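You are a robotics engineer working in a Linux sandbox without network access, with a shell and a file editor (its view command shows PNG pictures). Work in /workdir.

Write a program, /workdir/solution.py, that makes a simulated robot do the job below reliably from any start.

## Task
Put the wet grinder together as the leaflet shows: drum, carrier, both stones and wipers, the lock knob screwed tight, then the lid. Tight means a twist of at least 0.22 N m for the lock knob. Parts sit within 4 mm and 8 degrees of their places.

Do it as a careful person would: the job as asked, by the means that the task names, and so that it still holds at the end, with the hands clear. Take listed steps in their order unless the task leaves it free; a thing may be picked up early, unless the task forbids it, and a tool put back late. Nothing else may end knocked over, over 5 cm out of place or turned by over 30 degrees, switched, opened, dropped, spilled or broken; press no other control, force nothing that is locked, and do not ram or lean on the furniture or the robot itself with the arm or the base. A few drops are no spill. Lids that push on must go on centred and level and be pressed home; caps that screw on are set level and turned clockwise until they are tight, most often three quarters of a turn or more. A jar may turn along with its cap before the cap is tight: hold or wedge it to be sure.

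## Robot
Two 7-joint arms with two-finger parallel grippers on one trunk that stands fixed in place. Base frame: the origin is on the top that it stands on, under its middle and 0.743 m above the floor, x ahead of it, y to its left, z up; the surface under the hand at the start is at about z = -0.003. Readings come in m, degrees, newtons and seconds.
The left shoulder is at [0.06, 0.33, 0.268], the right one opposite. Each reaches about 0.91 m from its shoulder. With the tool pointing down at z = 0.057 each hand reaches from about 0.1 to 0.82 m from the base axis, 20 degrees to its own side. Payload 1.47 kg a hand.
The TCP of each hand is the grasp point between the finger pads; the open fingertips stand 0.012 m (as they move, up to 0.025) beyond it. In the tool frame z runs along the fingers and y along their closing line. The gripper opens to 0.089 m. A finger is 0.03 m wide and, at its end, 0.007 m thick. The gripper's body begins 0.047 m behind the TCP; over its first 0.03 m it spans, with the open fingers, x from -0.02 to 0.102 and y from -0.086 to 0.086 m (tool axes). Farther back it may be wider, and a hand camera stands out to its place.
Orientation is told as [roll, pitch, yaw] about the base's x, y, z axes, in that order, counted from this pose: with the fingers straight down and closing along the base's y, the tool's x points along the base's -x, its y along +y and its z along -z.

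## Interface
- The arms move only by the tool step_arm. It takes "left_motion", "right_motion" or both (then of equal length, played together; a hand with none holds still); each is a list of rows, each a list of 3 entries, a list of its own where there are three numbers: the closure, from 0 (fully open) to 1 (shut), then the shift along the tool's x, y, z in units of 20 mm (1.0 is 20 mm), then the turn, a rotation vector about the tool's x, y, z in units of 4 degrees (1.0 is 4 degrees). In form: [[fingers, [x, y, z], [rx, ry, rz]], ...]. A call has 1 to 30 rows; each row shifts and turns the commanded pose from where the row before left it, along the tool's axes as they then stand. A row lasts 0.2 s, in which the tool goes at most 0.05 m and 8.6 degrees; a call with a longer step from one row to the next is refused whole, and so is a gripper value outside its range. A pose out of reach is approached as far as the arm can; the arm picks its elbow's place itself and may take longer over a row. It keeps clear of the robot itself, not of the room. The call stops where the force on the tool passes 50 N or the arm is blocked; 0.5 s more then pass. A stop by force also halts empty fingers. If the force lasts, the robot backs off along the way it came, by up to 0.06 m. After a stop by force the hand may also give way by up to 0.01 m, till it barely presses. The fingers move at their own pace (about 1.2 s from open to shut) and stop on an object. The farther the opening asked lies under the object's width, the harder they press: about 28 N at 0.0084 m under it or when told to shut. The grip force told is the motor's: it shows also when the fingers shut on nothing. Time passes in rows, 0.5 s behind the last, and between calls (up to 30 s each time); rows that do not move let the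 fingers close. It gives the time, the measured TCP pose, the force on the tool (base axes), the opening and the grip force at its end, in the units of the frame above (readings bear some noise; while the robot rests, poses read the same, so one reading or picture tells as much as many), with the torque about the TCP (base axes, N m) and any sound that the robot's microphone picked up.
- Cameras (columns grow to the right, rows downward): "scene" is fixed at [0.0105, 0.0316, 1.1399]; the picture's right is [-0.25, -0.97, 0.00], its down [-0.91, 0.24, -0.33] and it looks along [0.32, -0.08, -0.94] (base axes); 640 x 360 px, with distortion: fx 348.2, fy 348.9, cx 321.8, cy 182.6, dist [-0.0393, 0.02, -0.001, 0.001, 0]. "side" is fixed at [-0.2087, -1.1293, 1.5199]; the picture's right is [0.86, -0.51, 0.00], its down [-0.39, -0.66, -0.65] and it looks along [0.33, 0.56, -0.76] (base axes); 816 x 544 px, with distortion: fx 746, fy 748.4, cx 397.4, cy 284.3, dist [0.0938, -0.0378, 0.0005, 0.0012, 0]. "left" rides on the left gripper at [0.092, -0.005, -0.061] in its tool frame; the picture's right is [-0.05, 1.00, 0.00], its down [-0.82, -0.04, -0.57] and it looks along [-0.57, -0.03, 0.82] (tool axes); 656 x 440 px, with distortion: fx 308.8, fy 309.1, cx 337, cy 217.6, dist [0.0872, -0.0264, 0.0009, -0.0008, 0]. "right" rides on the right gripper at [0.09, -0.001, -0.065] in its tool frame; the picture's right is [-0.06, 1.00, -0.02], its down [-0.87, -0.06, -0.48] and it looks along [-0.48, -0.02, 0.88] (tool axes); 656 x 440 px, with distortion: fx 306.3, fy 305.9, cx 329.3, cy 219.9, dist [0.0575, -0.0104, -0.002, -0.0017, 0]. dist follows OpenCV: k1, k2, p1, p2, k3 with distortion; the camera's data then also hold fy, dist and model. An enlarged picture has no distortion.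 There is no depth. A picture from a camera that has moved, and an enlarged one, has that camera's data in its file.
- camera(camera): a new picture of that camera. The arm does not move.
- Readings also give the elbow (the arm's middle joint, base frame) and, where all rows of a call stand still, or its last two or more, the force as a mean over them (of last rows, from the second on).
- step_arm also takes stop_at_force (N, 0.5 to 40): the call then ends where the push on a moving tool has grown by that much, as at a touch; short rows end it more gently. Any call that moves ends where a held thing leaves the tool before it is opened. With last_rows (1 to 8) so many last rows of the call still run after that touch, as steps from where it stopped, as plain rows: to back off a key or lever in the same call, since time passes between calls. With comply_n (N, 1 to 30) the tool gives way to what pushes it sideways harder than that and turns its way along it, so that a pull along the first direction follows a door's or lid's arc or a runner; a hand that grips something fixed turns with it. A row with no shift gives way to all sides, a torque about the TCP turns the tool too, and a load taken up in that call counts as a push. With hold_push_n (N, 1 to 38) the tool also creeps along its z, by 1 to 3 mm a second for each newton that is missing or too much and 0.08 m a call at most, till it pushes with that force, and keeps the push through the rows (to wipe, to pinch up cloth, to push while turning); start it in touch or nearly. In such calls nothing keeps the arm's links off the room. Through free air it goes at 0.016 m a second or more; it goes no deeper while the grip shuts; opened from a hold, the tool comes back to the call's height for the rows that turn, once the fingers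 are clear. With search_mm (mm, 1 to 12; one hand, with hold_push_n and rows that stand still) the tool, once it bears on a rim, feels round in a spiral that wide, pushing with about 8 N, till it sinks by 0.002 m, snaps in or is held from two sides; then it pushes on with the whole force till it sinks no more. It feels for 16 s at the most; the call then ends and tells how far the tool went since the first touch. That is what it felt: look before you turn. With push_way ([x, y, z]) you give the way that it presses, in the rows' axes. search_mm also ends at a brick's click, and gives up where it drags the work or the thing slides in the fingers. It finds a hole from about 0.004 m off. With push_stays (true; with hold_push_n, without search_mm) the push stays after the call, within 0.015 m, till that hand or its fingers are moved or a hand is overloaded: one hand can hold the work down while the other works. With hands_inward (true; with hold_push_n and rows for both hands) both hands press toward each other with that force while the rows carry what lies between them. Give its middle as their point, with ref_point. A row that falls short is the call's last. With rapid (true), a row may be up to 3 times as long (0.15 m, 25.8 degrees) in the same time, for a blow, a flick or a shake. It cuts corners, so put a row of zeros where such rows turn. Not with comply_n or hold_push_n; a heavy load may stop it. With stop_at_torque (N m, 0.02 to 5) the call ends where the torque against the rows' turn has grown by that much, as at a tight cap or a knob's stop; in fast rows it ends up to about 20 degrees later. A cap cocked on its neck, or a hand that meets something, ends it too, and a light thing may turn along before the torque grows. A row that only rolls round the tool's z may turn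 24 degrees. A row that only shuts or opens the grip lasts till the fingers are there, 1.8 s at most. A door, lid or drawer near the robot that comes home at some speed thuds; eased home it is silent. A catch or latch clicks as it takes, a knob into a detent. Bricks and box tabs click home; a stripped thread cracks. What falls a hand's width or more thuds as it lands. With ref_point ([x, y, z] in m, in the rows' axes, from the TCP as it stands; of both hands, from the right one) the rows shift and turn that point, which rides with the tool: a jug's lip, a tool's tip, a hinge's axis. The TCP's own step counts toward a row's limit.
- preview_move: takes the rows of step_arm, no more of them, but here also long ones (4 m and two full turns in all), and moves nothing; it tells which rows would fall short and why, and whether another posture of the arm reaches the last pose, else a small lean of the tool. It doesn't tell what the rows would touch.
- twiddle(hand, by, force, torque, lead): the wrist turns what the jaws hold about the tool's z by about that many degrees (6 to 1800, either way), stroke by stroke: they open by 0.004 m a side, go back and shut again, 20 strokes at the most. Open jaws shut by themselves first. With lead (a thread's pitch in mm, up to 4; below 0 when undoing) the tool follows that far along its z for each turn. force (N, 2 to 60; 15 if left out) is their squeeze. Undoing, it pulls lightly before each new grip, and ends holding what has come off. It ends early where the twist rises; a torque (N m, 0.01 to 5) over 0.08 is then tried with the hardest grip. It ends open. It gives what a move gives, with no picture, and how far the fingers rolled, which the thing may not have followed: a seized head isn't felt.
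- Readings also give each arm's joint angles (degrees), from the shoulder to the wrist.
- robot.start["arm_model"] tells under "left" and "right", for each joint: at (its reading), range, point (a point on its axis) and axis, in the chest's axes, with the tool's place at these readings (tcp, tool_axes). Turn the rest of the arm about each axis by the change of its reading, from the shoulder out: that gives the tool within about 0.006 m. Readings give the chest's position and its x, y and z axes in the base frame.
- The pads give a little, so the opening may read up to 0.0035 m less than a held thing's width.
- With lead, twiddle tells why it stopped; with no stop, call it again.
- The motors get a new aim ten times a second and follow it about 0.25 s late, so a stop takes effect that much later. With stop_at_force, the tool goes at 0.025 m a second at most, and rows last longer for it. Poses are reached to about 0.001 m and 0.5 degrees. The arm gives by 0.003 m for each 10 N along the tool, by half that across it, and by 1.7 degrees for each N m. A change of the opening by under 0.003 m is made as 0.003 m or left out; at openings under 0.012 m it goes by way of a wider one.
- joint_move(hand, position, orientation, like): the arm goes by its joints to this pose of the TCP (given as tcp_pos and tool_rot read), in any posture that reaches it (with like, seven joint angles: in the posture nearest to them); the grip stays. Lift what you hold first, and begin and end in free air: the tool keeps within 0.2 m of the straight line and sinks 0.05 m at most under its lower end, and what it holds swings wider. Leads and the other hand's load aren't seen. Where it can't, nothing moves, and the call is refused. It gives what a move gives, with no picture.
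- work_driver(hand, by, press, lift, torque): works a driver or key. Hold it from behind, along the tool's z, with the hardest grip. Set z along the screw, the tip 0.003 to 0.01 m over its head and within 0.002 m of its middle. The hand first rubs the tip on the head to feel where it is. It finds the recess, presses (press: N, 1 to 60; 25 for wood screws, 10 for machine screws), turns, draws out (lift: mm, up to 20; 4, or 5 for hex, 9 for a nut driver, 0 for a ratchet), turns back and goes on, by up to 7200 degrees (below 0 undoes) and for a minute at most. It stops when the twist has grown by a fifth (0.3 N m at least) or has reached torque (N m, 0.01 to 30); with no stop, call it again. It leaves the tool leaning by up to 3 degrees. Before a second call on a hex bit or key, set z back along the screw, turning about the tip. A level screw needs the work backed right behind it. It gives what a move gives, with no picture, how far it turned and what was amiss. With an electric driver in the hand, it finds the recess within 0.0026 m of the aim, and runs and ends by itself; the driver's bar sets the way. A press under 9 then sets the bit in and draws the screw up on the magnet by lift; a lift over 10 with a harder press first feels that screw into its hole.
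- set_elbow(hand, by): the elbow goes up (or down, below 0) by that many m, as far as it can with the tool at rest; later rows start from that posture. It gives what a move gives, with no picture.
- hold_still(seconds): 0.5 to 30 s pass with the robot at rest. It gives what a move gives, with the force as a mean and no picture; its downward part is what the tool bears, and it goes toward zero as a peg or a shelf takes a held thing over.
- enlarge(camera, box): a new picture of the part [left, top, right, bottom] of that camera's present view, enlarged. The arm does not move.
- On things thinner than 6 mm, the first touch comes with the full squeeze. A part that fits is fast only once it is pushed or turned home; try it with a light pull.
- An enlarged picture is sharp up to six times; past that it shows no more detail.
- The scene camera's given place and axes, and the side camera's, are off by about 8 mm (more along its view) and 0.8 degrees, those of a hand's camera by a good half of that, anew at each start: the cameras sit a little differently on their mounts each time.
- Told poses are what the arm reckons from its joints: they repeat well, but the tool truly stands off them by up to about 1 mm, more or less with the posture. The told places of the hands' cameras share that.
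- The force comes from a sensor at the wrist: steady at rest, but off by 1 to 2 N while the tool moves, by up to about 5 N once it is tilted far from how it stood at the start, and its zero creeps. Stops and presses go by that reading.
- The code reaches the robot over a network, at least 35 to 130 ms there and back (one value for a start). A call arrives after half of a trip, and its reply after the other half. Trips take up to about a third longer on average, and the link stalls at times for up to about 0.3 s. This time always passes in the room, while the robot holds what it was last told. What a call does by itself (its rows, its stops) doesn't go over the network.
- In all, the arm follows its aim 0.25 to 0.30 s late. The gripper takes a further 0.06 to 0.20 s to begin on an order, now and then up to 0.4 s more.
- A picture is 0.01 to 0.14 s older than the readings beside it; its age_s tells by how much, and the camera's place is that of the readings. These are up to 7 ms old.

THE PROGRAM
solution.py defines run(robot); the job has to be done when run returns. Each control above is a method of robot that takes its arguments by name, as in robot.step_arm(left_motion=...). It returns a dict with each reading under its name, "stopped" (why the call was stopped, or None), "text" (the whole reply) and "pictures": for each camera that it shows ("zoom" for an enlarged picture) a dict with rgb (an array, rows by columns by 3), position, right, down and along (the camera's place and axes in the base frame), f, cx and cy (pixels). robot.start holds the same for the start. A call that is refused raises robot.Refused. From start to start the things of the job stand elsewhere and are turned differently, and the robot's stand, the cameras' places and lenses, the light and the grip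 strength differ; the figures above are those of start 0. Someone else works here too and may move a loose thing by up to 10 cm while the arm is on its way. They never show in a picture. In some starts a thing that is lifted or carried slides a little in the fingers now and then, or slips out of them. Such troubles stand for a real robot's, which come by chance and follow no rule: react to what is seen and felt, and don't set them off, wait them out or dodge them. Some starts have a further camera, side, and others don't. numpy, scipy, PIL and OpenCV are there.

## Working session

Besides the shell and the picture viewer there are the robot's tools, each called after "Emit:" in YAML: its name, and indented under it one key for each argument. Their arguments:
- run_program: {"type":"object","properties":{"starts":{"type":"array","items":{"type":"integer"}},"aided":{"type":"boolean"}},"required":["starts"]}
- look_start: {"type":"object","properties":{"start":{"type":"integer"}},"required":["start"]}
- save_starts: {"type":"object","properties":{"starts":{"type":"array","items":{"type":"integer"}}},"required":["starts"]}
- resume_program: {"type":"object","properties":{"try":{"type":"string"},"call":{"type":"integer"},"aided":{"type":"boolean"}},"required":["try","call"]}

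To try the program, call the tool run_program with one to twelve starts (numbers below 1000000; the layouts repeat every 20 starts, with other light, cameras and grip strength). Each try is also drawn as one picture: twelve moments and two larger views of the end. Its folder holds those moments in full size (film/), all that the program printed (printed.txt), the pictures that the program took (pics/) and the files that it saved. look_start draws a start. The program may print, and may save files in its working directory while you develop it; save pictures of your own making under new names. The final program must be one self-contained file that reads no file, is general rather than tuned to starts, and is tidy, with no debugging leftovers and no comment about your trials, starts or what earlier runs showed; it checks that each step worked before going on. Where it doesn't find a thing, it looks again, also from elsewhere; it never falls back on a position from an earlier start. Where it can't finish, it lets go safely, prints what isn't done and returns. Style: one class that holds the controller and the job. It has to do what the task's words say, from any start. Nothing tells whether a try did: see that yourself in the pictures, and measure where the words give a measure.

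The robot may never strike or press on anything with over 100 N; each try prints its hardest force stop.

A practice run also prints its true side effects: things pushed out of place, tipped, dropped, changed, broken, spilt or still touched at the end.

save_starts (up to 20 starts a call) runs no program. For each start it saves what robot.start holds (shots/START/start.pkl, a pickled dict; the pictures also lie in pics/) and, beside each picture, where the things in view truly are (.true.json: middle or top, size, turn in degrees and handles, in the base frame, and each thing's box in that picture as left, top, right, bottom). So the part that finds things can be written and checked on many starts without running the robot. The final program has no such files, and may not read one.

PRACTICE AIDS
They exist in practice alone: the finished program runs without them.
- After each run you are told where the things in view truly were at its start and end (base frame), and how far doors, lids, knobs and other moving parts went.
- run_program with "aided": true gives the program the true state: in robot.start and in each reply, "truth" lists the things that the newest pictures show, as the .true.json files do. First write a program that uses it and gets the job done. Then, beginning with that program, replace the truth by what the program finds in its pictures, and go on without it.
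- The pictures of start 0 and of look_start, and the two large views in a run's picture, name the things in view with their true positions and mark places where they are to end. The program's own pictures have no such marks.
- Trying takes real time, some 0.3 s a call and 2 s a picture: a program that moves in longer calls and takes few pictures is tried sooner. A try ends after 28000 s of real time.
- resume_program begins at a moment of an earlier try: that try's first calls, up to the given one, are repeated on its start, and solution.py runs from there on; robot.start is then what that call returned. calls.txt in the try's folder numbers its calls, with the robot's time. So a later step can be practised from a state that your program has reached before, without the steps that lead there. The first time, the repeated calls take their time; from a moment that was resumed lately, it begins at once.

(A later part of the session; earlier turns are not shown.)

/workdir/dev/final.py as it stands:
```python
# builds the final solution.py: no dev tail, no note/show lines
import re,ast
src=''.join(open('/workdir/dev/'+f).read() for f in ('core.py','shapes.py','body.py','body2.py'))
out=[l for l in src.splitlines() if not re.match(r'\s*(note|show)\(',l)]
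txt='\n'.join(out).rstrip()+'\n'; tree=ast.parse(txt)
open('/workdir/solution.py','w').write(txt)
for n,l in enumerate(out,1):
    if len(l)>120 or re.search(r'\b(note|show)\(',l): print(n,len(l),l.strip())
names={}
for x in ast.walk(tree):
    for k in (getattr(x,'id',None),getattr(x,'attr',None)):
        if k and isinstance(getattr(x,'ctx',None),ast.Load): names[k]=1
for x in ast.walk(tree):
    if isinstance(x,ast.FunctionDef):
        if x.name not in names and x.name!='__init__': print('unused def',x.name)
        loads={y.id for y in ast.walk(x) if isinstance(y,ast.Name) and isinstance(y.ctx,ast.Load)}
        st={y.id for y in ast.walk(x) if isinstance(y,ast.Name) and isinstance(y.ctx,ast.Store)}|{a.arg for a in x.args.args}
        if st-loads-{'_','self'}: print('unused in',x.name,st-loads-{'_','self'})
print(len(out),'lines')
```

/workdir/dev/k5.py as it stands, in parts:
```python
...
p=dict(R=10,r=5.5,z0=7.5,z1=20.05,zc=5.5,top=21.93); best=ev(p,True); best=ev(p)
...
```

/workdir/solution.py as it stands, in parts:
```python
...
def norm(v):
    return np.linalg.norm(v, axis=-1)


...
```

```bash
cd /workdir/dev; cp final_v7.py ../solution.py; grep -v -E "guess|blob" ../runs/084_start817/log.txt | cut -c1-140 | head -90
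```

```text
[532] v000 found knob share 0.82 [385.45 -11.79  16.59 179.78  69.05]
[532] == install knob try 1 cpu 1
[539] dragged [-0.71 -0.71  0.  ] [  0.45  44.36   0.04  75.64   0.17 -15.  ] [1.2, -0.2, 3.9]
[540] MISHAP the knob could not be taken where it lay
[551] v001 found lid share 0.89 [ 420.36 -206.55   -7.19    0.25   -1.41]
[564] unwound [59.4, -9.0, -3.6, 113.1, -2.1, 76.0, -88.2]
[566] v002 found knob share 0.77 [358.97 -37.55  16.48 179.83   8.7 ]
[566] == install knob try 1 cpu 3
[568] plan knob right rests 32.7257 33.2449 49.2449 [  0.41  43.8    0.02 204.95  22.74 -49.14]
[571] v003 measure knob share 0.98 [-0.75  1.56  0.   -0.4   0.25 -0.22]
[574] descended None [ 0.05  0.26 -0.28] [131.8, -80.0, -112.5, 163.5, 16.3, -47.0, -103.2]
[576] grip 32.8 33.2449 20.7 [0.1, -0.7, -1.4]
[577] v004 hold knob share 0.97 [-0.05  0.41 -0.19 -0.06  0.31 -0.1 ]
[578] lifted 32.8 [-0.3, -0.7, -1.8] None
[579] set down knob 22.2771 90.2943 [  0.2   56.91   0.02 183.27  -2.05  35.94]
[591] v005 found knob share 0.76 [ 160.75 -161.96    7.36   88.44  -30.48]
[591] == install knob try 2 cpu 24
[595] plan knob left rests 17.9407 33.2449 41.2449 [  0.52 -78.88   0.03 135.16 -21.52  19.11]
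[599] v006 measure knob share 0.95 [-0.66 -0.66 -1.01  1.38 -0.57 -0.44]
[601] descended None [0.08 0.66 0.52] [63.3, 43.1, 10.7, 89.9, 11.2, 71.1, -57.3]
[603] grip 32.8 33.2449 20.7 [-0.6, -0.1, 1.4]
[604] v007 hold knob share 1.00 [-1.14  0.11  0.56  0.02 -0.8   1.22]
[605] lifted 32.8 [-0.7, -0.2, 0.7] None
[610] SOUND thud
[610] STOP in row 12 (left hand): the held thing left the tool; the commanded pose is now the measured one
[610] MISHAP stopped in row 12 (left hand): the held thing left the tool; the commanded 
[621] v008 found lid share 0.89 [ 420.49 -206.28   -7.21    0.36   -1.59]
[628] v009 rejected knob share 0.04 [ 115.5  -220.53   19.22  179.7    50.09]
[643] v010 found knob share 0.90 [393.94  -2.79   1.16  55.69  47.49]
[643] == install knob try 3 cpu 37
[646] plan knob left rests 6.1776 33.2449 41.2449 [  0.49 -46.     0.03 117.8    1.44  28.84]
[650] v011 measure knob share 0.99 [-0.85 -0.44 -0.73  1.01 -0.37  0.16]
[652] descended None [-0.06  0.26 -0.08] [46.6, 42.5, 0.6, 88.7, -2.2, 78.2, -59.6]
[654] grip 32.8 33.2449 20.6 [-0.4, -0.5, 1.1]
[655] v012 hold knob share 0.92 [-0.04 -0.2   0.49 -0.06 -0.12  0.57]
[656] lifted 32.8 [-0.4, -0.4, 0.4] None
[657] set down knob -0.3927 0.2963 [  0.5    1.47   0.03 179.15  -0.53 -36.  ]
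[670] v013 found knob share 0.76 [569.48 342.57  -7.48   1.37   0.77]
[670] == install knob try 4 cpu 41
[672] plan knob left puts 1.3645 33.2449 49.2449 [  0.51   1.42   0.03 239.34  -0.     0.  ]
[676] v014 measure knob share 1.00 [-1.1   0.61 -0.16 -0.   -0.02  0.19]
[678] descended None [-0.29  0.07  0.17] [10.5, 26.0, -12.0, 119.6, 8.9, 35.2, 53.4]
[680] grip 32.8 33.2449 20.7 [0.2, 0.1, 0.5]
[681] v015 hold knob share 1.00 [ 0.01  0.06 -0.44  0.04 -0.16  0.15]
[682] lifted 32.8 [0.1, 0.3, -0.2] None
[686] v016 hold knob share 0.98 [ 0.65  0.08  0.17  0.02  0.26 -0.22]
[687] v017 measure base share 0.87 [-0.17 -0.51 -0.    0.   -0.   -0.  ]
[691] lowered knob 0.0 stopped in row 22 (left hand): the force on the tool changed by as much as  [ 0.06 -0.17  8.31] [0.4, 0.2, 0.9] [-0.1
[693] pulled [409.5 120.6 216.8] [409.5 120.5 216.8] stopped in row 8 (left hand): the force on the tool changed by as much as w [-0.2, 0.2,
[694] twiddle 360.0 None [409.  120.4 216.2] -0.4335 50.4
[695] twiddle 910.0 None [409.1 121.2 212.9] -0.4335 50.4
[696] twiddle 617.0 the twist at the wrist rose to the torque asked for [409.6 120.5 210.1] -0.4335 50.4
[701] v018 measure knob share 1.00 [ 0.25 -0.12  1.64 -0.1   0.02 -1.25]
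[701] == install lid try 1 cpu 47
[704] plan lid right puts 0.5522 25.1553 41.1553 [  0.38  18.96   0.05 189.46   0.     0.  ]
[707] v019 measure lid share 0.91 [-0.84  0.43 -0.55 -0.03 -0.33  0.05]
[709] descended None [-0.82 -0.8   0.64] [87.9, 7.0, -67.2, 147.5, 12.6, 30.3, -18.4]
[711] grip 24.0 25.1553 21.0 [0.0, -1.3, -0.4]
[712] v020 hold lid share 0.80 [-0.25 -0.65  0.11  0.1   0.04  0.01]
[713] lifted 24.0 [0.4, -1.1, -2.3] None
[716] v021 hold lid share 0.80 [-0.32 -0.07 -0.19 -0.13 -0.06  0.  ]
[717] v022 measure drum share 0.51 [-1.17  0.48  0.29 -0.05 -0.05  0.01]
[719] lowered lid 0.0 None [ 0.35 -0.02  0.56] [0.6, -1.5, -2.0] [0.22, 0.07, 0.0]
[724] v023 measure lid share 0.87 [ 0.5   0.55 -1.03  0.23 -0.22 -0.01]
[726] real 545.7167 cpu 49.7456
```

```bash
cd /workdir/dev; python final.py; cp ../solution.py final_v8.py; diff final_v7.py final_v8.py | grep '^>'
```

```text
1742 lines
>     Loops are closed lines on faces that look up or, at height 0, down.
>     Bulk takes room and hides things, but is not fitted.
>         normal = UP if loop[0, 2] else -UP
>         edges += [(first + c, first + (c + 1) % len(loop), -1, *normal, *normal) for c in range(len(loop))]
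>     body = [np.c_[rim.real, rim.imag, np.full(len(rim), z)] for z in (7.0, 20.2)]
>     solids = [np.vstack([*body, lathe([(10.25, 5.5), (14.55, 21.93)], 24)]), lathe([(10.25, 0), (10.25, 5.5)], 24)]
>     return make_model(solids, [lathe([(radius, 0)], 24) for radius in (5.15, 10.25)], step=1.0)
>             if all(astray(kind, guess.pose, other) > 25 for other in distinct) and len(distinct) < 8:
>                 distinct.append(guess.pose)
>     def guesses(self, kind, views, seed, masked):
>         """Rounds of likely poses near a seed, each with whether the part has tumbled.
> 
>         Upside down the knob has much the same outline, so it is first tried that way, where its bore has to show.
>         """
>         standing = self.match(kind, views, seed, orientations(kind, False), masked)[:3]
>         if kind == "knob":
>             top = self.table + MODELS[kind].corners[:, 2].max() * self.scale
>             yield [shift(z=top - T[2, 3]) @ T @ turn(x=180) for T in standing], False
>         yield standing, False
>         yield self.match(kind, views, seed, orientations(kind, True), masked), True
> 
>         for guesses, tumbled in self.guesses(kind, views, seed, masked):
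>             for guess in guesses:
>                 T, share = self.refine(thing, views, guess, [5, 5, 5, *[8 if tumbled else 2] * 2, 8], 8)
>                 thing.pose = self.match(kind, views, seed, orientations(kind, False), masked)[0]
```

Emit:
run_program:
  starts: [900,901,902,903,904,905,906,907,908,909]

```text
start 900: the program ran to its end; ended at 1295 s after 533 calls; force stops 0; side effects: none; picture: runs/085_start900/film.png
truly, at the start (base frame, m): wet grinder base middle [0.37, -0.07, 0.086], turned -80.0 degrees; grinder drum middle [0.46, 0.226, 0.05], turned -60.0 degrees; roller carrier middle [0.287, -0.353, 0.037], turned -77.0 degrees; roller stone middle [0.297, 0.224, 0.031], turned -173.0 degrees; roller stone middle [0.305, 0.142, 0.031], turned -168.0 degrees; batter wiper middle [0.284, 0.325, 0.05], turned 93.0 degrees; batter wiper middle [0.275, 0.287, 0.05], turned 102.0 degrees; grinder lid middle [0.531, -0.315, 0.02], turned -95.0 degrees; lock knob middle [0.345, -0.455, 0.008], turned -54.0 degrees; roller holder middle [0.286, 0.233, 0.015], turned -78.0 degrees
truly, at the end (base frame, m): wet grinder base middle [0.37, -0.07, 0.086], turned -80.0 degrees; grinder drum middle [0.314, -0.08, 0.122], turned -83.0 degrees; roller carrier middle [0.314, -0.08, 0.123], turned -81.0 degrees; roller stone middle [0.321, -0.123, 0.103], turned 100.0 degrees; roller stone middle [0.308, -0.036, 0.103], turned -80.0 degrees; batter wiper middle [0.372, -0.071, 0.125], turned 98.0 degrees; batter wiper middle [0.257, -0.088, 0.125], turned 98.0 degrees; grinder lid middle [0.314, -0.08, 0.192], turned -116.0 degrees; lock knob middle [0.314, -0.08, 0.174], turned 120.0 degrees
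Trying again: the stone slipped out of the fingers
Trying again: stopped in row 13 (right hand): the held thing left the tool; the commanded pose is now the measured one
The grinder is assembled.

start 901: the program ran to its end; ended at 1722 s after 687 calls; force stops 0; side effects: none; picture: runs/085_start901/film.png
truly, at the start (base frame, m): wet grinder base middle [0.439, 0.082, 0.088], turned -91.0 degrees; grinder drum middle [0.487, 0.317, 0.048], turned -107.0 degrees; roller carrier middle [0.279, -0.202, 0.034], turned -85.0 degrees; roller stone middle [0.209, 0.309, 0.027], turned 178.0 degrees; roller stone middle [0.207, 0.219, 0.027], turned 178.0 degrees; batter wiper middle [0.213, 0.434, 0.048], turned -92.0 degrees; batter wiper middle [0.212, 0.381, 0.048], turned 88.0 degrees; grinder lid middle [0.484, -0.262, 0.015], turned -104.0 degrees; lock knob middle [0.261, -0.321, 0.002], turned -104.0 degrees; roller holder middle [0.21, 0.321, 0.01], turned -92.0 degrees
truly, at the end (base frame, m): wet grinder base middle [0.439, 0.082, 0.088], turned -91.0 degrees; grinder drum middle [0.377, 0.083, 0.127], turned -111.0 degrees; roller carrier middle [0.377, 0.083, 0.128], turned -90.0 degrees; roller stone middle [0.376, 0.134, 0.106], turned 89.0 degrees; roller stone middle [0.377, 0.036, 0.106], turned -91.0 degrees; batter wiper middle [0.441, 0.084, 0.131], turned -90.0 degrees; batter wiper middle [0.313, 0.083, 0.131], turned 90.0 degrees; grinder lid middle [0.377, 0.083, 0.204], turned -100.0 degrees; lock knob middle [0.377, 0.083, 0.184], turned -68.0 degrees; roller holder middle [0.21, 0.321, 0.01], turned -92.0 degrees
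Trying again: the drum slipped out of the fingers
Trying again: the drum slipped out of the fingers
Trying again: the stone cannot be fitted as it is held
Trying again: stopped in row 18 (left hand): the held thing left the tool; the commanded pose is now the measured one
The grinder is assembled.

start 902: the program ran to its end; ended at 1022 s after 433 calls; force stops 0; side effects: none; picture: runs/085_start902/film.png
truly, at the start (base frame, m): wet grinder base middle [0.356, 0.013, 0.086], turned -74.0 degrees; grinder drum middle [0.468, 0.276, 0.049], turned -53.0 degrees; roller carrier middle [0.26, -0.244, 0.035], turned -76.0 degrees; roller stone middle [0.261, 0.285, 0.029], turned 10.0 degrees; roller stone middle [0.28, 0.202, 0.029], turned -168.0 degrees; batter wiper middle [0.227, 0.418, 0.048], turned 89.0 degrees; batter wiper middle [0.246, 0.353, 0.048], turned -76.0 degrees; grinder lid middle [0.508, -0.357, 0.017], turned -95.0 degrees; lock knob middle [0.252, -0.39, 0.004], turned -87.0 degrees; roller holder middle [0.259, 0.296, 0.012], turned -78.0 degrees
truly, at the end (base frame, m): wet grinder base middle [0.356, 0.013, 0.086], turned -74.0 degrees; grinder drum middle [0.299, -0.005, 0.124], turned -65.0 degrees; roller carrier middle [0.298, -0.004, 0.125], turned -73.0 degrees; roller stone middle [0.284, 0.041, 0.104], turned -73.0 degrees; roller stone middle [0.312, -0.05, 0.104], turned 106.0 degrees; batter wiper middle [0.356, 0.015, 0.128], turned 107.0 degrees; batter wiper middle [0.24, -0.021, 0.128], turned -73.0 degrees; grinder lid middle [0.3, -0.004, 0.198], turned -80.0 degrees; lock knob middle [0.299, -0.004, 0.179], turned -60.0 degrees
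Trying again: the drum is no longer where it was
The grinder is assembled.

start 903: the program ran to its end; ended at 1564 s after 599 calls; force stops 0; side effects: none; picture: runs/085_start903/film.png
truly, at the start (base frame, m): wet grinder base middle [0.42, 0.089, 0.091], turned -98.0 degrees; grinder drum middle [0.532, 0.357, 0.052], turned -111.0 degrees; roller carrier middle [0.204, -0.152, 0.038], turned -84.0 degrees; roller stone middle [0.341, 0.409, 0.032], turned 169.0 degrees; roller stone middle [0.324, 0.323, 0.032], turned 169.0 degrees; batter wiper middle [0.349, 0.514, 0.052], turned 88.0 degrees; batter wiper middle [0.355, 0.479, 0.052], turned 79.0 degrees; grinder lid middle [0.444, -0.285, 0.02], turned -103.0 degrees; lock knob middle [0.219, -0.295, 0.007], turned -102.0 degrees; roller holder middle [0.343, 0.421, 0.015], turned -101.0 degrees; wet grinder leaflet middle [0.668, -0.283, 0.132], turned -99.0 degrees
truly, at the end (base frame, m): wet grinder base middle [0.42, 0.088, 0.091], turned -97.0 degrees; grinder drum middle [0.36, 0.096, 0.13], turned -90.0 degrees; roller carrier middle [0.359, 0.094, 0.131], turned 83.0 degrees; roller stone middle [0.365, 0.142, 0.11], turned 83.0 degrees; roller stone middle [0.354, 0.047, 0.11], turned 83.0 degrees; batter wiper middle [0.297, 0.102, 0.134], turned 83.0 degrees; batter wiper middle [0.421, 0.087, 0.134], turned -97.0 degrees; grinder lid middle [0.359, 0.096, 0.205], turned -82.0 degrees; lock knob middle [0.359, 0.095, 0.186], turned -152.0 degrees; roller holder middle [0.343, 0.422, 0.015], turned -101.0 degrees
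Trying again: the drum is no longer where it was
Trying again: stopped in row 13 (left hand): the held thing left the tool; the commanded pose is now the measured one
Trying again: the wiper could not be taken where it lay
Trying again: the wiper could not be taken where it lay
Trying again: the wiper could not be taken where it lay
The grinder is assembled.

start 904: the program ran to its end; ended at 905 s after 358 calls; force stops 0; side effects: none; picture: runs/085_start904/film.png
truly, at the start (base frame, m): wet grinder base middle [0.394, 0.071, 0.09], turned -113.0 degrees; grinder drum middle [0.549, 0.268, 0.05], turned -81.0 degrees; roller carrier middle [0.198, -0.15, 0.035], turned -86.0 degrees; roller stone middle [0.379, 0.358, 0.028], turned 145.0 degrees; roller stone middle [0.327, 0.284, 0.028], turned 145.0 degrees; batter wiper middle [0.453, 0.463, 0.049], turned 55.0 degrees; batter wiper middle [0.419, 0.438, 0.049], turned 58.0 degrees; grinder lid middle [0.403, -0.244, 0.016], turned -101.0 degrees; lock knob middle [0.218, -0.292, 0.003], turned -112.0 degrees; roller holder middle [0.386, 0.369, 0.011], turned -125.0 degrees
truly, at the end (base frame, m): wet grinder base middle [0.393, 0.073, 0.09], turned -113.0 degrees; grinder drum middle [0.336, 0.097, 0.13], turned -75.0 degrees; roller carrier middle [0.335, 0.098, 0.131], turned 66.0 degrees; roller stone middle [0.355, 0.143, 0.109], turned 67.0 degrees; roller stone middle [0.315, 0.053, 0.109], turned 66.0 degrees; batter wiper middle [0.394, 0.073, 0.134], turned 67.0 degrees; batter wiper middle [0.276, 0.124, 0.134], turned 66.0 degrees; grinder lid middle [0.335, 0.097, 0.208], turned -4.0 degrees; lock knob middle [0.334, 0.097, 0.188], turned -54.0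 degrees
The grinder is assembled.

start 905: the program ran to its end; ended at 919 s after 375 calls; force stops 0; side effects: none; picture: runs/085_start905/film.png
truly, at the start (base frame, m): wet grinder base middle [0.442, 0.048, 0.088], turned -65.0 degrees; grinder drum middle [0.387, 0.36, 0.05], turned -61.0 degrees; roller carrier middle [0.322, -0.233, 0.037], turned -65.0 degrees; roller stone middle [0.204, 0.249, 0.031], turned -168.0 degrees; roller stone middle [0.229, 0.167, 0.031], turned -172.0 degrees; batter wiper middle [0.18, 0.365, 0.05], turned 102.0 degrees; batter wiper middle [0.185, 0.333, 0.05], turned 89.0 degrees; grinder lid middle [0.522, -0.202, 0.019], turned -86.0 degrees; lock knob middle [0.411, -0.334, 0.007], turned -72.0 degrees; roller holder middle [0.202, 0.26, 0.015], turned -78.0 degrees
truly, at the end (base frame, m): wet grinder base middle [0.442, 0.048, 0.088], turned -65.0 degrees; grinder drum middle [0.388, 0.024, 0.125], turned -40.0 degrees; roller carrier middle [0.388, 0.024, 0.126], turned -63.0 degrees; roller stone middle [0.366, 0.065, 0.106], turned 116.0 degrees; roller stone middle [0.409, -0.017, 0.106], turned 116.0 degrees; batter wiper middle [0.334, -0.004, 0.129], turned -62.0 degrees; batter wiper middle [0.441, 0.051, 0.129], turned -63.0 degrees; grinder lid middle [0.388, 0.023, 0.198], turned -179.0 degrees; lock knob middle [0.388, 0.023, 0.179], turned -132.0 degrees
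The grinder is assembled.

start 906: the program ran to its end; ended at 999 s after 383 calls; force stops 0; side effects: none; picture: runs/085_start906/film.png
truly, at the start (base frame, m): wet grinder base middle [0.405, 0.02, 0.084], turned -99.0 degrees; grinder drum middle [0.515, 0.226, 0.048], turned -100.0 degrees; roller carrier middle [0.253, -0.214, 0.035], turned -98.0 degrees; roller stone middle [0.303, 0.275, 0.028], turned 171.0 degrees; roller stone middle [0.29, 0.194, 0.028], turned 171.0 degrees; batter wiper middle [0.321, 0.391, 0.047], turned 81.0 degrees; batter wiper middle [0.313, 0.342, 0.047], turned 81.0 degrees; grinder lid middle [0.359, -0.442, 0.017], turned -99.0 degrees; lock knob middle [0.185, -0.34, 0.005], turned -85.0 degrees; roller holder middle [0.305, 0.287, 0.012], turned -99.0 degrees
truly, at the end (base frame, m): wet grinder base middle [0.405, 0.019, 0.084], turned -99.0 degrees; grinder drum middle [0.347, 0.028, 0.121], turned -108.0 degrees; roller carrier middle [0.347, 0.028, 0.122], turned -97.0 degrees; roller stone middle [0.352, 0.074, 0.102], turned 83.0 degrees; roller stone middle [0.341, -0.017, 0.102], turned 83.0 degrees; batter wiper middle [0.405, 0.021, 0.124], turned 82.0 degrees; batter wiper middle [0.288, 0.036, 0.124], turned 83.0 degrees; grinder lid middle [0.347, 0.029, 0.192], turned -18.0 degrees; lock knob middle [0.347, 0.028, 0.174], turned 100.0 degrees
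The grinder is assembled.

start 907: the program ran to its end; ended at 1013 s after 347 calls; force stops 0; side effects: none; picture: runs/085_start907/film.png
truly, at the start (base frame, m): wet grinder base middle [0.424, -0.251, 0.093], turned -92.0 degrees; grinder drum middle [0.425, 0.011, 0.052], turned -101.0 degrees; roller carrier middle [0.39, -0.489, 0.038], turned -61.0 degrees; roller stone middle [0.178, 0.037, 0.031], turned -169.0 degrees; roller stone middle [0.195, -0.053, 0.032], turned -172.0 degrees; batter wiper middle [0.141, 0.14, 0.052], turned 103.0 degrees; batter wiper middle [0.164, 0.11, 0.052], turned -82.0 degrees; grinder lid middle [0.582, -0.545, 0.019], turned -82.0 degrees; lock knob middle [0.386, -0.665, 0.005], turned -73.0 degrees; roller holder middle [0.176, 0.049, 0.013], turned -79.0 degrees
truly, at the end (base frame, m): wet grinder base middle [0.424, -0.251, 0.093], turned -92.0 degrees; grinder drum middle [0.361, -0.248, 0.133], turned -71.0 degrees; roller carrier middle [0.361, -0.249, 0.134], turned -91.0 degrees; roller stone middle [0.359, -0.298, 0.112], turned -91.0 degrees; roller stone middle [0.362, -0.199, 0.112], turned -91.0 degrees; batter wiper middle [0.296, -0.247, 0.137], turned -91.0 degrees; batter wiper middle [0.426, -0.25, 0.137], turned -91.0 degrees; grinder lid middle [0.361, -0.249, 0.211], turned 95.0 degrees; lock knob middle [0.361, -0.249, 0.192], turned -35.0 degrees
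The grinder is assembled.

start 908: the program ran to its end; ended at 937 s after 371 calls; force stops 0; side effects: none; picture: runs/085_start908/film.png
truly, at the start (base frame, m): wet grinder base middle [0.497, -0.218, 0.088], turned -72.0 degrees; grinder drum middle [0.492, 0.061, 0.049], turned -74.0 degrees; roller carrier middle [0.374, -0.542, 0.035], turned -74.0 degrees; roller stone middle [0.21, 0.031, 0.028], turned -166.0 degrees; roller stone middle [0.231, -0.055, 0.028], turned -166.0 degrees; batter wiper middle [0.161, 0.162, 0.048], turned 100.0 degrees; batter wiper middle [0.167, 0.112, 0.048], turned 120.0 degrees; grinder lid middle [0.588, -0.538, 0.016], turned -66.0 degrees; lock knob middle [0.461, -0.655, 0.003], turned -55.0 degrees; roller holder middle [0.207, 0.043, 0.011], turned -76.0 degrees
truly, at the end (base frame, m): wet grinder base middle [0.497, -0.218, 0.088], turned -72.0 degrees; grinder drum middle [0.438, -0.238, 0.128], turned -55.0 degrees; roller carrier middle [0.438, -0.238, 0.129], turned -70.0 degrees; roller stone middle [0.422, -0.193, 0.107], turned -71.0 degrees; roller stone middle [0.455, -0.284, 0.107], turned 109.0 degrees; batter wiper middle [0.378, -0.259, 0.132], turned -70.0 degrees; batter wiper middle [0.497, -0.216, 0.132], turned 110.0 degrees; grinder lid middle [0.438, -0.238, 0.205], turned 100.0 degrees; lock knob middle [0.438, -0.237, 0.185], turned 129.0 degrees
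Trying again: the lid slipped out of the fingers
The grinder is assembled.

start 909: the program ran to its end; ended at 872 s after 338 calls; force stops 0; side effects: none; picture: runs/085_start909/film.png
truly, at the start (base frame, m): wet grinder base middle [0.363, 0.052, 0.092], turned -115.0 degrees; grinder drum middle [0.55, 0.273, 0.051], turned -93.0 degrees; roller carrier middle [0.223, -0.172, 0.037], turned -104.0 degrees; roller stone middle [0.317, 0.364, 0.03], turned -174.0 degrees; roller stone middle [0.327, 0.273, 0.03], turned -174.0 degrees; batter wiper middle [0.289, 0.507, 0.051], turned 99.0 degrees; batter wiper middle [0.289, 0.459, 0.051], turned 94.0 degrees; grinder lid middle [0.402, -0.285, 0.017], turned -105.0 degrees; lock knob middle [0.207, -0.327, 0.004], turned -73.0 degrees; roller holder middle [0.315, 0.377, 0.012], turned -84.0 degrees
truly, at the end (base frame, m): wet grinder base middle [0.363, 0.052, 0.092], turned -115.0 degrees; grinder drum middle [0.305, 0.078, 0.133], turned -115.0 degrees; roller carrier middle [0.305, 0.079, 0.134], turned 65.0 degrees; roller stone middle [0.283, 0.034, 0.111], turned 65.0 degrees; roller stone middle [0.327, 0.126, 0.111], turned 65.0 degrees; batter wiper middle [0.246, 0.106, 0.136], turned 66.0 degrees; batter wiper middle [0.364, 0.051, 0.136], turned 65.0 degrees; grinder lid middle [0.305, 0.079, 0.211], turned -71.0 degrees; lock knob middle [0.305, 0.079, 0.192], turned -112.0 degrees; roller holder middle [0.315, 0.376, 0.012], turned -84.0 degrees
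The grinder is assembled.
```

```bash
cd /workdir/dev; cat > chk.py <<'EOF'
import numpy as np,sys
# per line (mm): start, base x y yaw, then x y z of drum, carrier, stone, stone, wiper, wiper, lid, knob
for l in sys.stdin:
    v=np.array(l.split(),float); n,b,yaw=int(v[0]),v[1:3],np.radians(v[3]); P=v[4:].reshape(8,3)
    s=np.linalg.norm(P[4,:2]-P[5,:2])/116.6; y=P[4,:2]-P[5,:2]; y/=np.linalg.norm(y); x=np.array([y[1],-y[0]])
    shaft=b-57*s*np.array([-np.sin(yaw),np.cos(yaw)])
    xy=[shaft,shaft,*[shaft+np.sign((p[:2]-shaft)@x)*44.4*s*x for p in P[2:4]],shaft+58.3*s*y,shaft-58.3*s*y,shaft,shaft]
    z=P[0,2]+s*(np.array([71.3+53.15,85.9+39.8,105.2,105.2,170.2-41.5,170.2-41.5,172+22.35,165.5+11])-124.45)
    print(n,np.round(np.linalg.norm(P-np.c_[xy,z],axis=1),1))
EOF
python chk.py <<'EOF'
900 370 -70 -80 314 -80 122 314 -80 123 321 -123 103 308 -36 103 372 -71 125 257 -88 125 314 -80 192 314 -80 174
901 439 82 -91 377 83 127 377 83 128 376 134 106 377 36 106 441 84 131 313 83 131 377 83 204 377 83 184
902 356 13 -74 299 -5 124 298 -4 125 284 41 104 312 -50 104 356 15 128 240 -21 128 300 -4 198 299 -4 179
903 420 88 -97 360 96 130 359 94 131 365 142 110 354 47 110 297 102 134 421 87 134 359 96 205 359 95 186
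904 393 73 -113 336 97 130 335 98 131 355 143 109 315 53 109 394 73 134 276 124 134 335 97 208 334 97 188
905 442 48 -65 388 24 125 388 24 126 366 65 106 409 -17 106 334 -4 129 441 51 129 388 23 198 388 23 179
906 405 19 -99 347 28 121 347 28 122 352 74 102 341 -17 102 405 21 124 288 36 124 347 29 192 347 28 174
907 424 -251 -92 361 -248 133 361 -249 134 359 -298 112 362 -199 112 296 -247 137 426 -250 137 361 -249 211 361 -249 192
908 497 -218 -72 438 -238 128 438 -238 129 422 -193 107 455 -284 107 378 -259 132 497 -216 132 438 -238 205 438 -237 185
909 363 52 -115 305 78 133 305 79 134 283 34 111 327 126 111 246 106 136 364 51 136 305 79 211 305 79 192
EOF
cmp ../solution.py final_v8.py && echo same
```

```text
900 [0.1 0.3 0.8 0.5 1.4 1.4 0.3 0.2]
901 [0.6 0.7 2.2 1.7 1.  1.  0.6 0.6]
902 [1.6 1.2 1.2 2.5 1.1 1.1 1.7 1. ]
903 [0.8 1.5 0.9 1.4 1.2 1.2 0.7 0.6]
904 [1.  0.6 0.7 0.9 1.2 1.2 1.1 1.4]
905 [1.1 1.1 2.2 1.2 1.3 1.3 1.1 0.8]
906 [1.  1.1 2.3 1.5 2.1 2.1 1.5 1.1]
907 [0.9 0.7 0.6 0.7 1.  1.  0.6 1.1]
908 [0.9 1.  1.2 1.6 1.  1.  1.5 0.6]
909 [1.  0.5 1.5 2.3 1.8 1.8 0.3 0.9]
same
```

Emit:
run_program:
  starts: [910,911,912,913,914,915,916,917,918,919]

```text
start 910: the program ran to its end; ended at 1062 s after 434 calls; force stops 0; side effects: none; picture: runs/086_start910/film.png
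truly, at the start (base frame, m): wet grinder base middle [0.396, -0.164, 0.088], turned -114.0 degrees; grinder drum middle [0.469, 0.164, 0.052], turned -133.0 degrees; roller carrier middle [0.282, -0.417, 0.038], turned -85.0 degrees; roller stone middle [0.172, 0.147, 0.032], turned 172.0 degrees; roller stone middle [0.16, 0.065, 0.032], turned 172.0 degrees; batter wiper middle [0.188, 0.264, 0.051], turned 82.0 degrees; batter wiper middle [0.181, 0.232, 0.051], turned 71.0 degrees; grinder lid middle [0.472, -0.409, 0.021], turned -92.0 degrees; lock knob middle [0.262, -0.584, 0.009], turned -90.0 degrees; wet grinder leaflet middle [0.71, -0.446, 0.132], turned -89.0 degrees; roller holder middle [0.173, 0.159, 0.016], turned -98.0 degrees
truly, at the end (base frame, m): wet grinder base middle [0.396, -0.164, 0.088], turned -114.0 degrees; grinder drum middle [0.342, -0.142, 0.126], turned -159.0 degrees; roller carrier middle [0.342, -0.14, 0.127], turned -114.0 degrees; roller stone middle [0.323, -0.183, 0.106], turned 66.0 degrees; roller stone middle [0.36, -0.101, 0.106], turned -114.0 degrees; batter wiper middle [0.396, -0.164, 0.129], turned -114.0 degrees; batter wiper middle [0.288, -0.117, 0.129], turned -114.0 degrees; grinder lid middle [0.342, -0.142, 0.197], turned -84.0 degrees; lock knob middle [0.342, -0.141, 0.179], turned 149.0 degrees
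Trying again: stopped in row 4 (left hand): the held thing left the tool; the commanded pose is now the measured one
The grinder is assembled.

start 911: the program ran to its end; ended at 1032 s after 424 calls; force stops 0; side effects: none; picture: runs/086_start911/film.png
truly, at the start (base frame, m): wet grinder base middle [0.43, 0.012, 0.095], turned -90.0 degrees; grinder drum middle [0.539, 0.278, 0.056], turned -90.0 degrees; roller carrier middle [0.269, -0.214, 0.042], turned -91.0 degrees; roller stone middle [0.383, 0.288, 0.036], turned 179.0 degrees; roller stone middle [0.382, 0.2, 0.036], turned 179.0 degrees; batter wiper middle [0.4, 0.396, 0.056], turned 73.0 degrees; batter wiper middle [0.385, 0.36, 0.056], turned 89.0 degrees; grinder lid middle [0.425, -0.358, 0.024], turned -93.0 degrees; lock knob middle [0.185, -0.332, 0.011], turned -89.0 degrees; roller holder middle [0.384, 0.3, 0.019], turned -91.0 degrees
truly, at the end (base frame, m): wet grinder base middle [0.43, 0.012, 0.095], turned -90.0 degrees; grinder drum middle [0.368, 0.012, 0.134], turned -120.0 degrees; roller carrier middle [0.368, 0.012, 0.135], turned -93.0 degrees; roller stone middle [0.366, -0.036, 0.114], turned 88.0 degrees; roller stone middle [0.372, 0.059, 0.114], turned 87.0 degrees; batter wiper middle [0.431, 0.009, 0.138], turned 86.0 degrees; batter wiper middle [0.306, 0.017, 0.138], turned 86.0 degrees; grinder lid middle [0.368, 0.012, 0.21], turned -30.0 degrees; lock knob middle [0.368, 0.012, 0.191], turned 25.0 degrees
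Trying again: the fingers missed the knob
The grinder is assembled.

start 912: the program ran to its end; ended at 944 s after 417 calls; force stops 0; side effects: none; picture: runs/086_start912/film.png
truly, at the start (base frame, m): wet grinder base middle [0.364, -0.136, 0.094], turned -80.0 degrees; grinder drum middle [0.391, 0.154, 0.052], turned -93.0 degrees; roller carrier middle [0.252, -0.433, 0.037], turned -84.0 degrees; roller stone middle [0.097, 0.085, 0.031], turned -179.0 degrees; roller stone middle [0.112, -0.008, 0.031], turned 6.0 degrees; batter wiper middle [0.099, 0.232, 0.052], turned 100.0 degrees; batter wiper middle [0.099, 0.162, 0.052], turned 94.0 degrees; grinder lid middle [0.464, -0.475, 0.017], turned -76.0 degrees; lock knob middle [0.326, -0.574, 0.003], turned -85.0 degrees
truly, at the end (base frame, m): wet grinder base middle [0.364, -0.136, 0.094], turned -80.0 degrees; grinder drum middle [0.3, -0.147, 0.136], turned -86.0 degrees; roller carrier middle [0.3, -0.147, 0.137], turned -80.0 degrees; roller stone middle [0.309, -0.196, 0.114], turned -80.0 degrees; roller stone middle [0.291, -0.096, 0.114], turned 100.0 degrees; batter wiper middle [0.233, -0.159, 0.14], turned 100.0 degrees; batter wiper middle [0.366, -0.135, 0.14], turned -79.0 degrees; grinder lid middle [0.3, -0.146, 0.217], turned -39.0 degrees; lock knob middle [0.299, -0.147, 0.196], turned 176.0 degrees
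The grinder is assembled.

start 913: the program ran to its end; ended at 1500 s after 641 calls; force stops 0; side effects: wg stone1 on the floor; picture: runs/086_start913/film.png
truly, at the start (base frame, m): wet grinder base middle [0.387, -0.196, 0.089], turned -98.0 degrees; grinder drum middle [0.441, 0.078, 0.049], turned -91.0 degrees; roller carrier middle [0.367, -0.452, 0.035], turned -77.0 degrees; roller stone middle [0.24, 0.075, 0.028], turned -159.0 degrees; roller stone middle [0.261, -0.014, 0.028], turned -159.0 degrees; batter wiper middle [0.179, 0.203, 0.049], turned 110.0 degrees; batter wiper middle [0.203, 0.14, 0.049], turned 111.0 degrees; grinder lid middle [0.554, -0.51, 0.016], turned -91.0 degrees; lock knob middle [0.28, -0.601, 0.003], turned -68.0 degrees; roller holder middle [0.225, 0.082, 0.011], turned -69.0 degrees
truly, at the end (base frame, m): wet grinder base middle [0.387, -0.196, 0.089], turned -98.0 degrees; grinder drum middle [0.325, -0.187, 0.129], turned -98.0 degrees; roller carrier middle [0.325, -0.186, 0.13], turned -98.0 degrees; roller stone middle [-0.794, 0.696, -0.724], turned 13.0 degrees; roller stone middle [0.332, -0.137, 0.108], turned -98.0 degrees; batter wiper middle [0.179, 0.203, 0.049], turned 110.0 degrees; batter wiper middle [0.203, 0.14, 0.049], turned 111.0 degrees; grinder lid middle [0.554, -0.51, 0.016], turned -91.0 degrees; lock knob middle [0.28, -0.601, 0.003], turned -68.0 degrees
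Trying again: stopped in row 4 (right hand): the held thing left the tool; the commanded pose is now the measured one
Giving up: not found: stone
Not fitted: stone, wiper, wiper, knob, lid

start 914: the program ran to its end; ended at 866 s after 348 calls; force stops 0; side effects: none; picture: runs/086_start914/film.png
truly, at the start (base frame, m): wet grinder base middle [0.394, 0.084, 0.083], turned -79.0 degrees; grinder drum middle [0.475, 0.372, 0.047], turned -103.0 degrees; roller carrier middle [0.269, -0.183, 0.034], turned -76.0 degrees; roller stone middle [0.294, 0.358, 0.028], turned -166.0 degrees; roller stone middle [0.313, 0.279, 0.028], turned -170.0 degrees; batter wiper middle [0.267, 0.47, 0.046], turned 104.0 degrees; batter wiper middle [0.278, 0.423, 0.046], turned 104.0 degrees; grinder lid middle [0.481, -0.183, 0.016], turned -70.0 degrees; lock knob middle [0.418, -0.35, 0.004], turned -94.0 degrees; roller holder middle [0.291, 0.369, 0.012], turned -76.0 degrees; wet grinder leaflet middle [0.732, -0.19, 0.133], turned -80.0 degrees
truly, at the end (base frame, m): wet grinder base middle [0.394, 0.084, 0.083], turned -79.0 degrees; grinder drum middle [0.338, 0.072, 0.119], turned -89.0 degrees; roller carrier middle [0.338, 0.073, 0.12], turned -79.0 degrees; roller stone middle [0.33, 0.119, 0.1], turned 101.0 degrees; roller stone middle [0.346, 0.03, 0.1], turned 101.0 degrees; batter wiper middle [0.28, 0.062, 0.122], turned 100.0 degrees; batter wiper middle [0.395, 0.084, 0.122], turned 101.0 degrees; grinder lid middle [0.339, 0.072, 0.189], turned -90.0 degrees; lock knob middle [0.337, 0.073, 0.172], turned -141.0 degrees; roller holder middle [0.291, 0.369, 0.012], turned -76.0 degrees
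The grinder is assembled.

start 915: the program ran to its end; ended at 1050 s after 445 calls; force stops 0; side effects: none; picture: runs/086_start915/film.png
truly, at the start (base frame, m): wet grinder base middle [0.456, -0.056, 0.082], turned -123.0 degrees; grinder drum middle [0.565, 0.253, 0.045], turned -111.0 degrees; roller carrier middle [0.29, -0.277, 0.032], turned -105.0 degrees; roller stone middle [0.363, 0.273, 0.026], turned 172.0 degrees; roller stone middle [0.367, 0.189, 0.026], turned -180.0 degrees; batter wiper middle [0.363, 0.406, 0.045], turned 104.0 degrees; batter wiper middle [0.356, 0.355, 0.045], turned 95.0 degrees; grinder lid middle [0.461, -0.415, 0.014], turned -92.0 degrees; lock knob middle [0.251, -0.392, 0.002], turned -95.0 degrees; roller holder middle [0.363, 0.285, 0.01], turned -93.0 degrees; wet grinder leaflet middle [0.71, -0.42, 0.132], turned -95.0 degrees
truly, at the end (base frame, m): wet grinder base middle [0.456, -0.056, 0.082], turned -123.0 degrees; grinder drum middle [0.407, -0.024, 0.119], turned -86.0 degrees; roller carrier middle [0.408, -0.023, 0.12], turned -123.0 degrees; roller stone middle [0.85, -0.088, 0.014], turned -106.0 degrees; roller stone middle [0.433, 0.016, 0.1], turned 56.0 degrees; batter wiper middle [0.353, 0.462, -0.004], turned 97.0 degrees; batter wiper middle [0.366, 0.309, 0.007], turned 164.0 degrees; grinder lid middle [0.461, -0.415, 0.014], turned -92.0 degrees; lock knob middle [0.251, -0.392, 0.002], turned -95.0 degrees
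Trying again: stopped in row 5 (left hand): the held thing left the tool; the commanded pose is now the measured one
Giving up: not found: stone
Not fitted: stone, wiper, wiper, knob, lid

start 916: the program ran to its end; ended at 909 s after 339 calls; force stops 0; side effects: none; picture: runs/086_start916/film.png
truly, at the start (base frame, m): wet grinder base middle [0.428, 0.042, 0.085], turned -87.0 degrees; grinder drum middle [0.556, 0.284, 0.048], turned -106.0 degrees; roller carrier middle [0.305, -0.201, 0.035], turned -84.0 degrees; roller stone middle [0.262, 0.331, 0.029], turned -162.0 degrees; roller stone middle [0.286, 0.251, 0.029], turned -149.0 degrees; batter wiper middle [0.187, 0.443, 0.048], turned 108.0 degrees; batter wiper middle [0.194, 0.402, 0.048], turned 103.0 degrees; grinder lid middle [0.487, -0.255, 0.017], turned -69.0 degrees; lock knob middle [0.307, -0.354, 0.005], turned -84.0 degrees; roller holder middle [0.245, 0.336, 0.013], turned -64.0 degrees; wet grinder leaflet middle [0.719, -0.194, 0.119], turned -87.0 degrees
truly, at the end (base frame, m): wet grinder base middle [0.428, 0.042, 0.085], turned -87.0 degrees; grinder drum middle [0.37, 0.038, 0.122], turned -105.0 degrees; roller carrier middle [0.37, 0.039, 0.123], turned -87.0 degrees; roller stone middle [0.367, 0.086, 0.103], turned 94.0 degrees; roller stone middle [0.371, -0.005, 0.103], turned 93.0 degrees; batter wiper middle [0.311, 0.036, 0.125], turned 92.0 degrees; batter wiper middle [0.429, 0.043, 0.125], turned 94.0 degrees; grinder lid middle [0.37, 0.039, 0.194], turned 55.0 degrees; lock knob middle [0.37, 0.039, 0.176], turned -135.0 degrees; roller holder middle [0.245, 0.336, 0.013], turned -64.0 degrees
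The grinder is assembled.

start 917: the program ran to its end; ended at 1019 s after 385 calls; force stops 0; side effects: none; picture: runs/086_start917/film.png
truly, at the start (base frame, m): wet grinder base middle [0.466, 0.095, 0.092], turned -114.0 degrees; grinder drum middle [0.566, 0.344, 0.052], turned -109.0 degrees; roller carrier middle [0.191, -0.121, 0.038], turned -101.0 degrees; roller stone middle [0.361, 0.431, 0.031], turned 165.0 degrees; roller stone middle [0.338, 0.344, 0.031], turned 165.0 degrees; batter wiper middle [0.394, 0.554, 0.052], turned 75.0 degrees; batter wiper middle [0.385, 0.519, 0.052], turned 69.0 degrees; grinder lid middle [0.419, -0.206, 0.019], turned -108.0 degrees; lock knob middle [0.129, -0.231, 0.006], turned -97.0 degrees; roller holder middle [0.364, 0.443, 0.014], turned -105.0 degrees; wet grinder leaflet middle [0.617, -0.321, 0.123], turned -103.0 degrees
truly, at the end (base frame, m): wet grinder base middle [0.466, 0.095, 0.092], turned -114.0 degrees; grinder drum middle [0.41, 0.12, 0.132], turned -103.0 degrees; roller carrier middle [0.409, 0.121, 0.133], turned 66.0 degrees; roller stone middle [0.429, 0.167, 0.111], turned -115.0 degrees; roller stone middle [0.389, 0.075, 0.111], turned 66.0 degrees; batter wiper middle [0.468, 0.095, 0.136], turned 66.0 degrees; batter wiper middle [0.351, 0.148, 0.136], turned 66.0 degrees; grinder lid middle [0.409, 0.121, 0.21], turned -71.0 degrees; lock knob middle [0.409, 0.121, 0.19], turned -73.0 degrees; roller holder middle [0.364, 0.443, 0.014], turned -105.0 degrees
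The grinder is assembled.

start 918: the program ran to its end; ended at 1526 s after 587 calls; force stops 0; side effects: none; picture: runs/086_start918/film.png
truly, at the start (base frame, m): wet grinder base middle [0.345, 0.106, 0.091], turned -105.0 degrees; grinder drum middle [0.517, 0.29, 0.052], turned -98.0 degrees; roller carrier middle [0.22, -0.13, 0.037], turned -111.0 degrees; roller stone middle [0.299, 0.424, 0.03], turned 172.0 degrees; roller stone middle [0.287, 0.335, 0.031], turned -12.0 degrees; batter wiper middle [0.316, 0.551, 0.051], turned 82.0 degrees; batter wiper middle [0.307, 0.512, 0.051], turned 82.0 degrees; grinder lid middle [0.384, -0.268, 0.018], turned -114.0 degrees; lock knob middle [0.098, -0.209, 0.005], turned -142.0 degrees; roller holder middle [0.301, 0.437, 0.013], turned -98.0 degrees; wet grinder leaflet middle [0.605, -0.296, 0.122], turned -105.0 degrees
truly, at the end (base frame, m): wet grinder base middle [0.345, 0.106, 0.091], turned -105.0 degrees; grinder drum middle [0.285, 0.122, 0.132], turned -112.0 degrees; roller carrier middle [0.284, 0.123, 0.133], turned 75.0 degrees; roller stone middle [0.298, 0.171, 0.111], turned 75.0 degrees; roller stone middle [0.272, 0.076, 0.111], turned -105.0 degrees; batter wiper middle [0.222, 0.14, 0.135], turned -105.0 degrees; batter wiper middle [0.347, 0.106, 0.135], turned -105.0 degrees; grinder lid middle [0.284, 0.123, 0.209], turned -33.0 degrees; lock knob middle [0.284, 0.123, 0.19], turned -54.0 degrees; roller holder middle [0.301, 0.437, 0.013], turned -98.0 degrees
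Trying again: stopped in row 17 (left hand): the held thing left the tool; the commanded pose is now the measured one
Trying again: stopped in row 17 (left hand): the held thing left the tool; the commanded pose is now the measured one
Trying again: the wiper could not be taken where it lay
Trying again: the wiper slipped out of the fingers
The grinder is assembled.

start 919: the program ran to its end; ended at 899 s after 338 calls; force stops 0; side effects: none; picture: runs/086_start919/film.png
truly, at the start (base frame, m): wet grinder base middle [0.417, -0.237, 0.088], turned -88.0 degrees; grinder drum middle [0.445, -0.013, 0.052], turned -83.0 degrees; roller carrier middle [0.182, -0.492, 0.039], turned -117.0 degrees; roller stone middle [0.141, -0.081, 0.033], turned -21.0 degrees; roller stone middle [0.11, -0.157, 0.033], turned 158.0 degrees; batter wiper middle [0.184, 0.026, 0.052], turned 68.0 degrees; batter wiper middle [0.166, -0.019, 0.052], turned -114.0 degrees; grinder lid middle [0.401, -0.609, 0.022], turned -125.0 degrees; lock knob middle [0.217, -0.598, 0.01], turned -116.0 degrees; roller holder middle [0.145, -0.071, 0.017], turned -112.0 degrees
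truly, at the end (base frame, m): wet grinder base middle [0.417, -0.237, 0.088], turned -88.0 degrees; grinder drum middle [0.36, -0.239, 0.125], turned -82.0 degrees; roller carrier middle [0.36, -0.238, 0.125], turned -88.0 degrees; roller stone middle [0.361, -0.284, 0.106], turned 92.0 degrees; roller stone middle [0.358, -0.195, 0.106], turned 92.0 degrees; batter wiper middle [0.418, -0.236, 0.128], turned -88.0 degrees; batter wiper middle [0.302, -0.24, 0.128], turned 92.0 degrees; grinder lid middle [0.36, -0.239, 0.195], turned -152.0 degrees; lock knob middle [0.36, -0.239, 0.177], turned 75.0 degrees
The grinder is assembled.
```

```bash
cd /workdir; ls runs | tail -12; cmp solution.py dev/final_v8.py && echo same; cat runs/086_start915/printed.txt | tail -30; cat runs/086_start913/printed.txt | tail -20; wc -l dev/*.py | tail -50
```

```text
085_start908
085_start909
086_start910
086_start911
086_start912
086_start913
086_start914
086_start915
086_start916
086_start917
086_start918
086_start919
same
Trying again: stopped in row 5 (left hand): the held thing left the tool; the commanded pose is now the measured one
Giving up: not found: stone
Not fitted: stone, wiper, wiper, knob, lid
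Trying again: stopped in row 4 (right hand): the held thing left the tool; the commanded pose is now the measured one
Giving up: not found: stone
Not fitted: stone, wiper, wiper, knob, lid
     13 dev/k3.py
     20 dev/k4.py
     33 dev/k5.py
     53 dev/kn.py
     15 dev/lay.py
     39 dev/lib0.py
     49 dev/mc.py
     34 dev/mc2.py
     17 dev/mont.py
     39 dev/off.py
      3 dev/p1.py
     26 dev/probe.py
     21 dev/resume.py
     78 dev/shape.py
    104 dev/shapes.py
     90 dev/shapes_v1.py
    103 dev/shapes_v8.py
     11 dev/showdata.py
     12 dev/t1.py
      9 dev/t10.py
     23 dev/t11.py
     14 dev/t12.py
     15 dev/t13.py
     21 dev/t14.py
     16 dev/t15.py
     13 dev/t16.py
     17 dev/t17.py
      6 dev/t18.py
     16 dev/t19.py
      6 dev/t2.py
     21 dev/t20.py
      4 dev/t21.py
     16 dev/t22.py
     13 dev/t23.py
     12 dev/t24.py
     13 dev/t25.py
     19 dev/t26.py
      4 dev/t3.py
      8 dev/t4.py
     14 dev/t5.py
     17 dev/t6.py
     10 dev/t7.py
     17 dev/t8.py
     13 dev/t9.py
     21 dev/tab.py
     57 dev/tail.py
     58 dev/tail0.py
    113 dev/vis.py
     11 dev/zm.py
  28180 total
```

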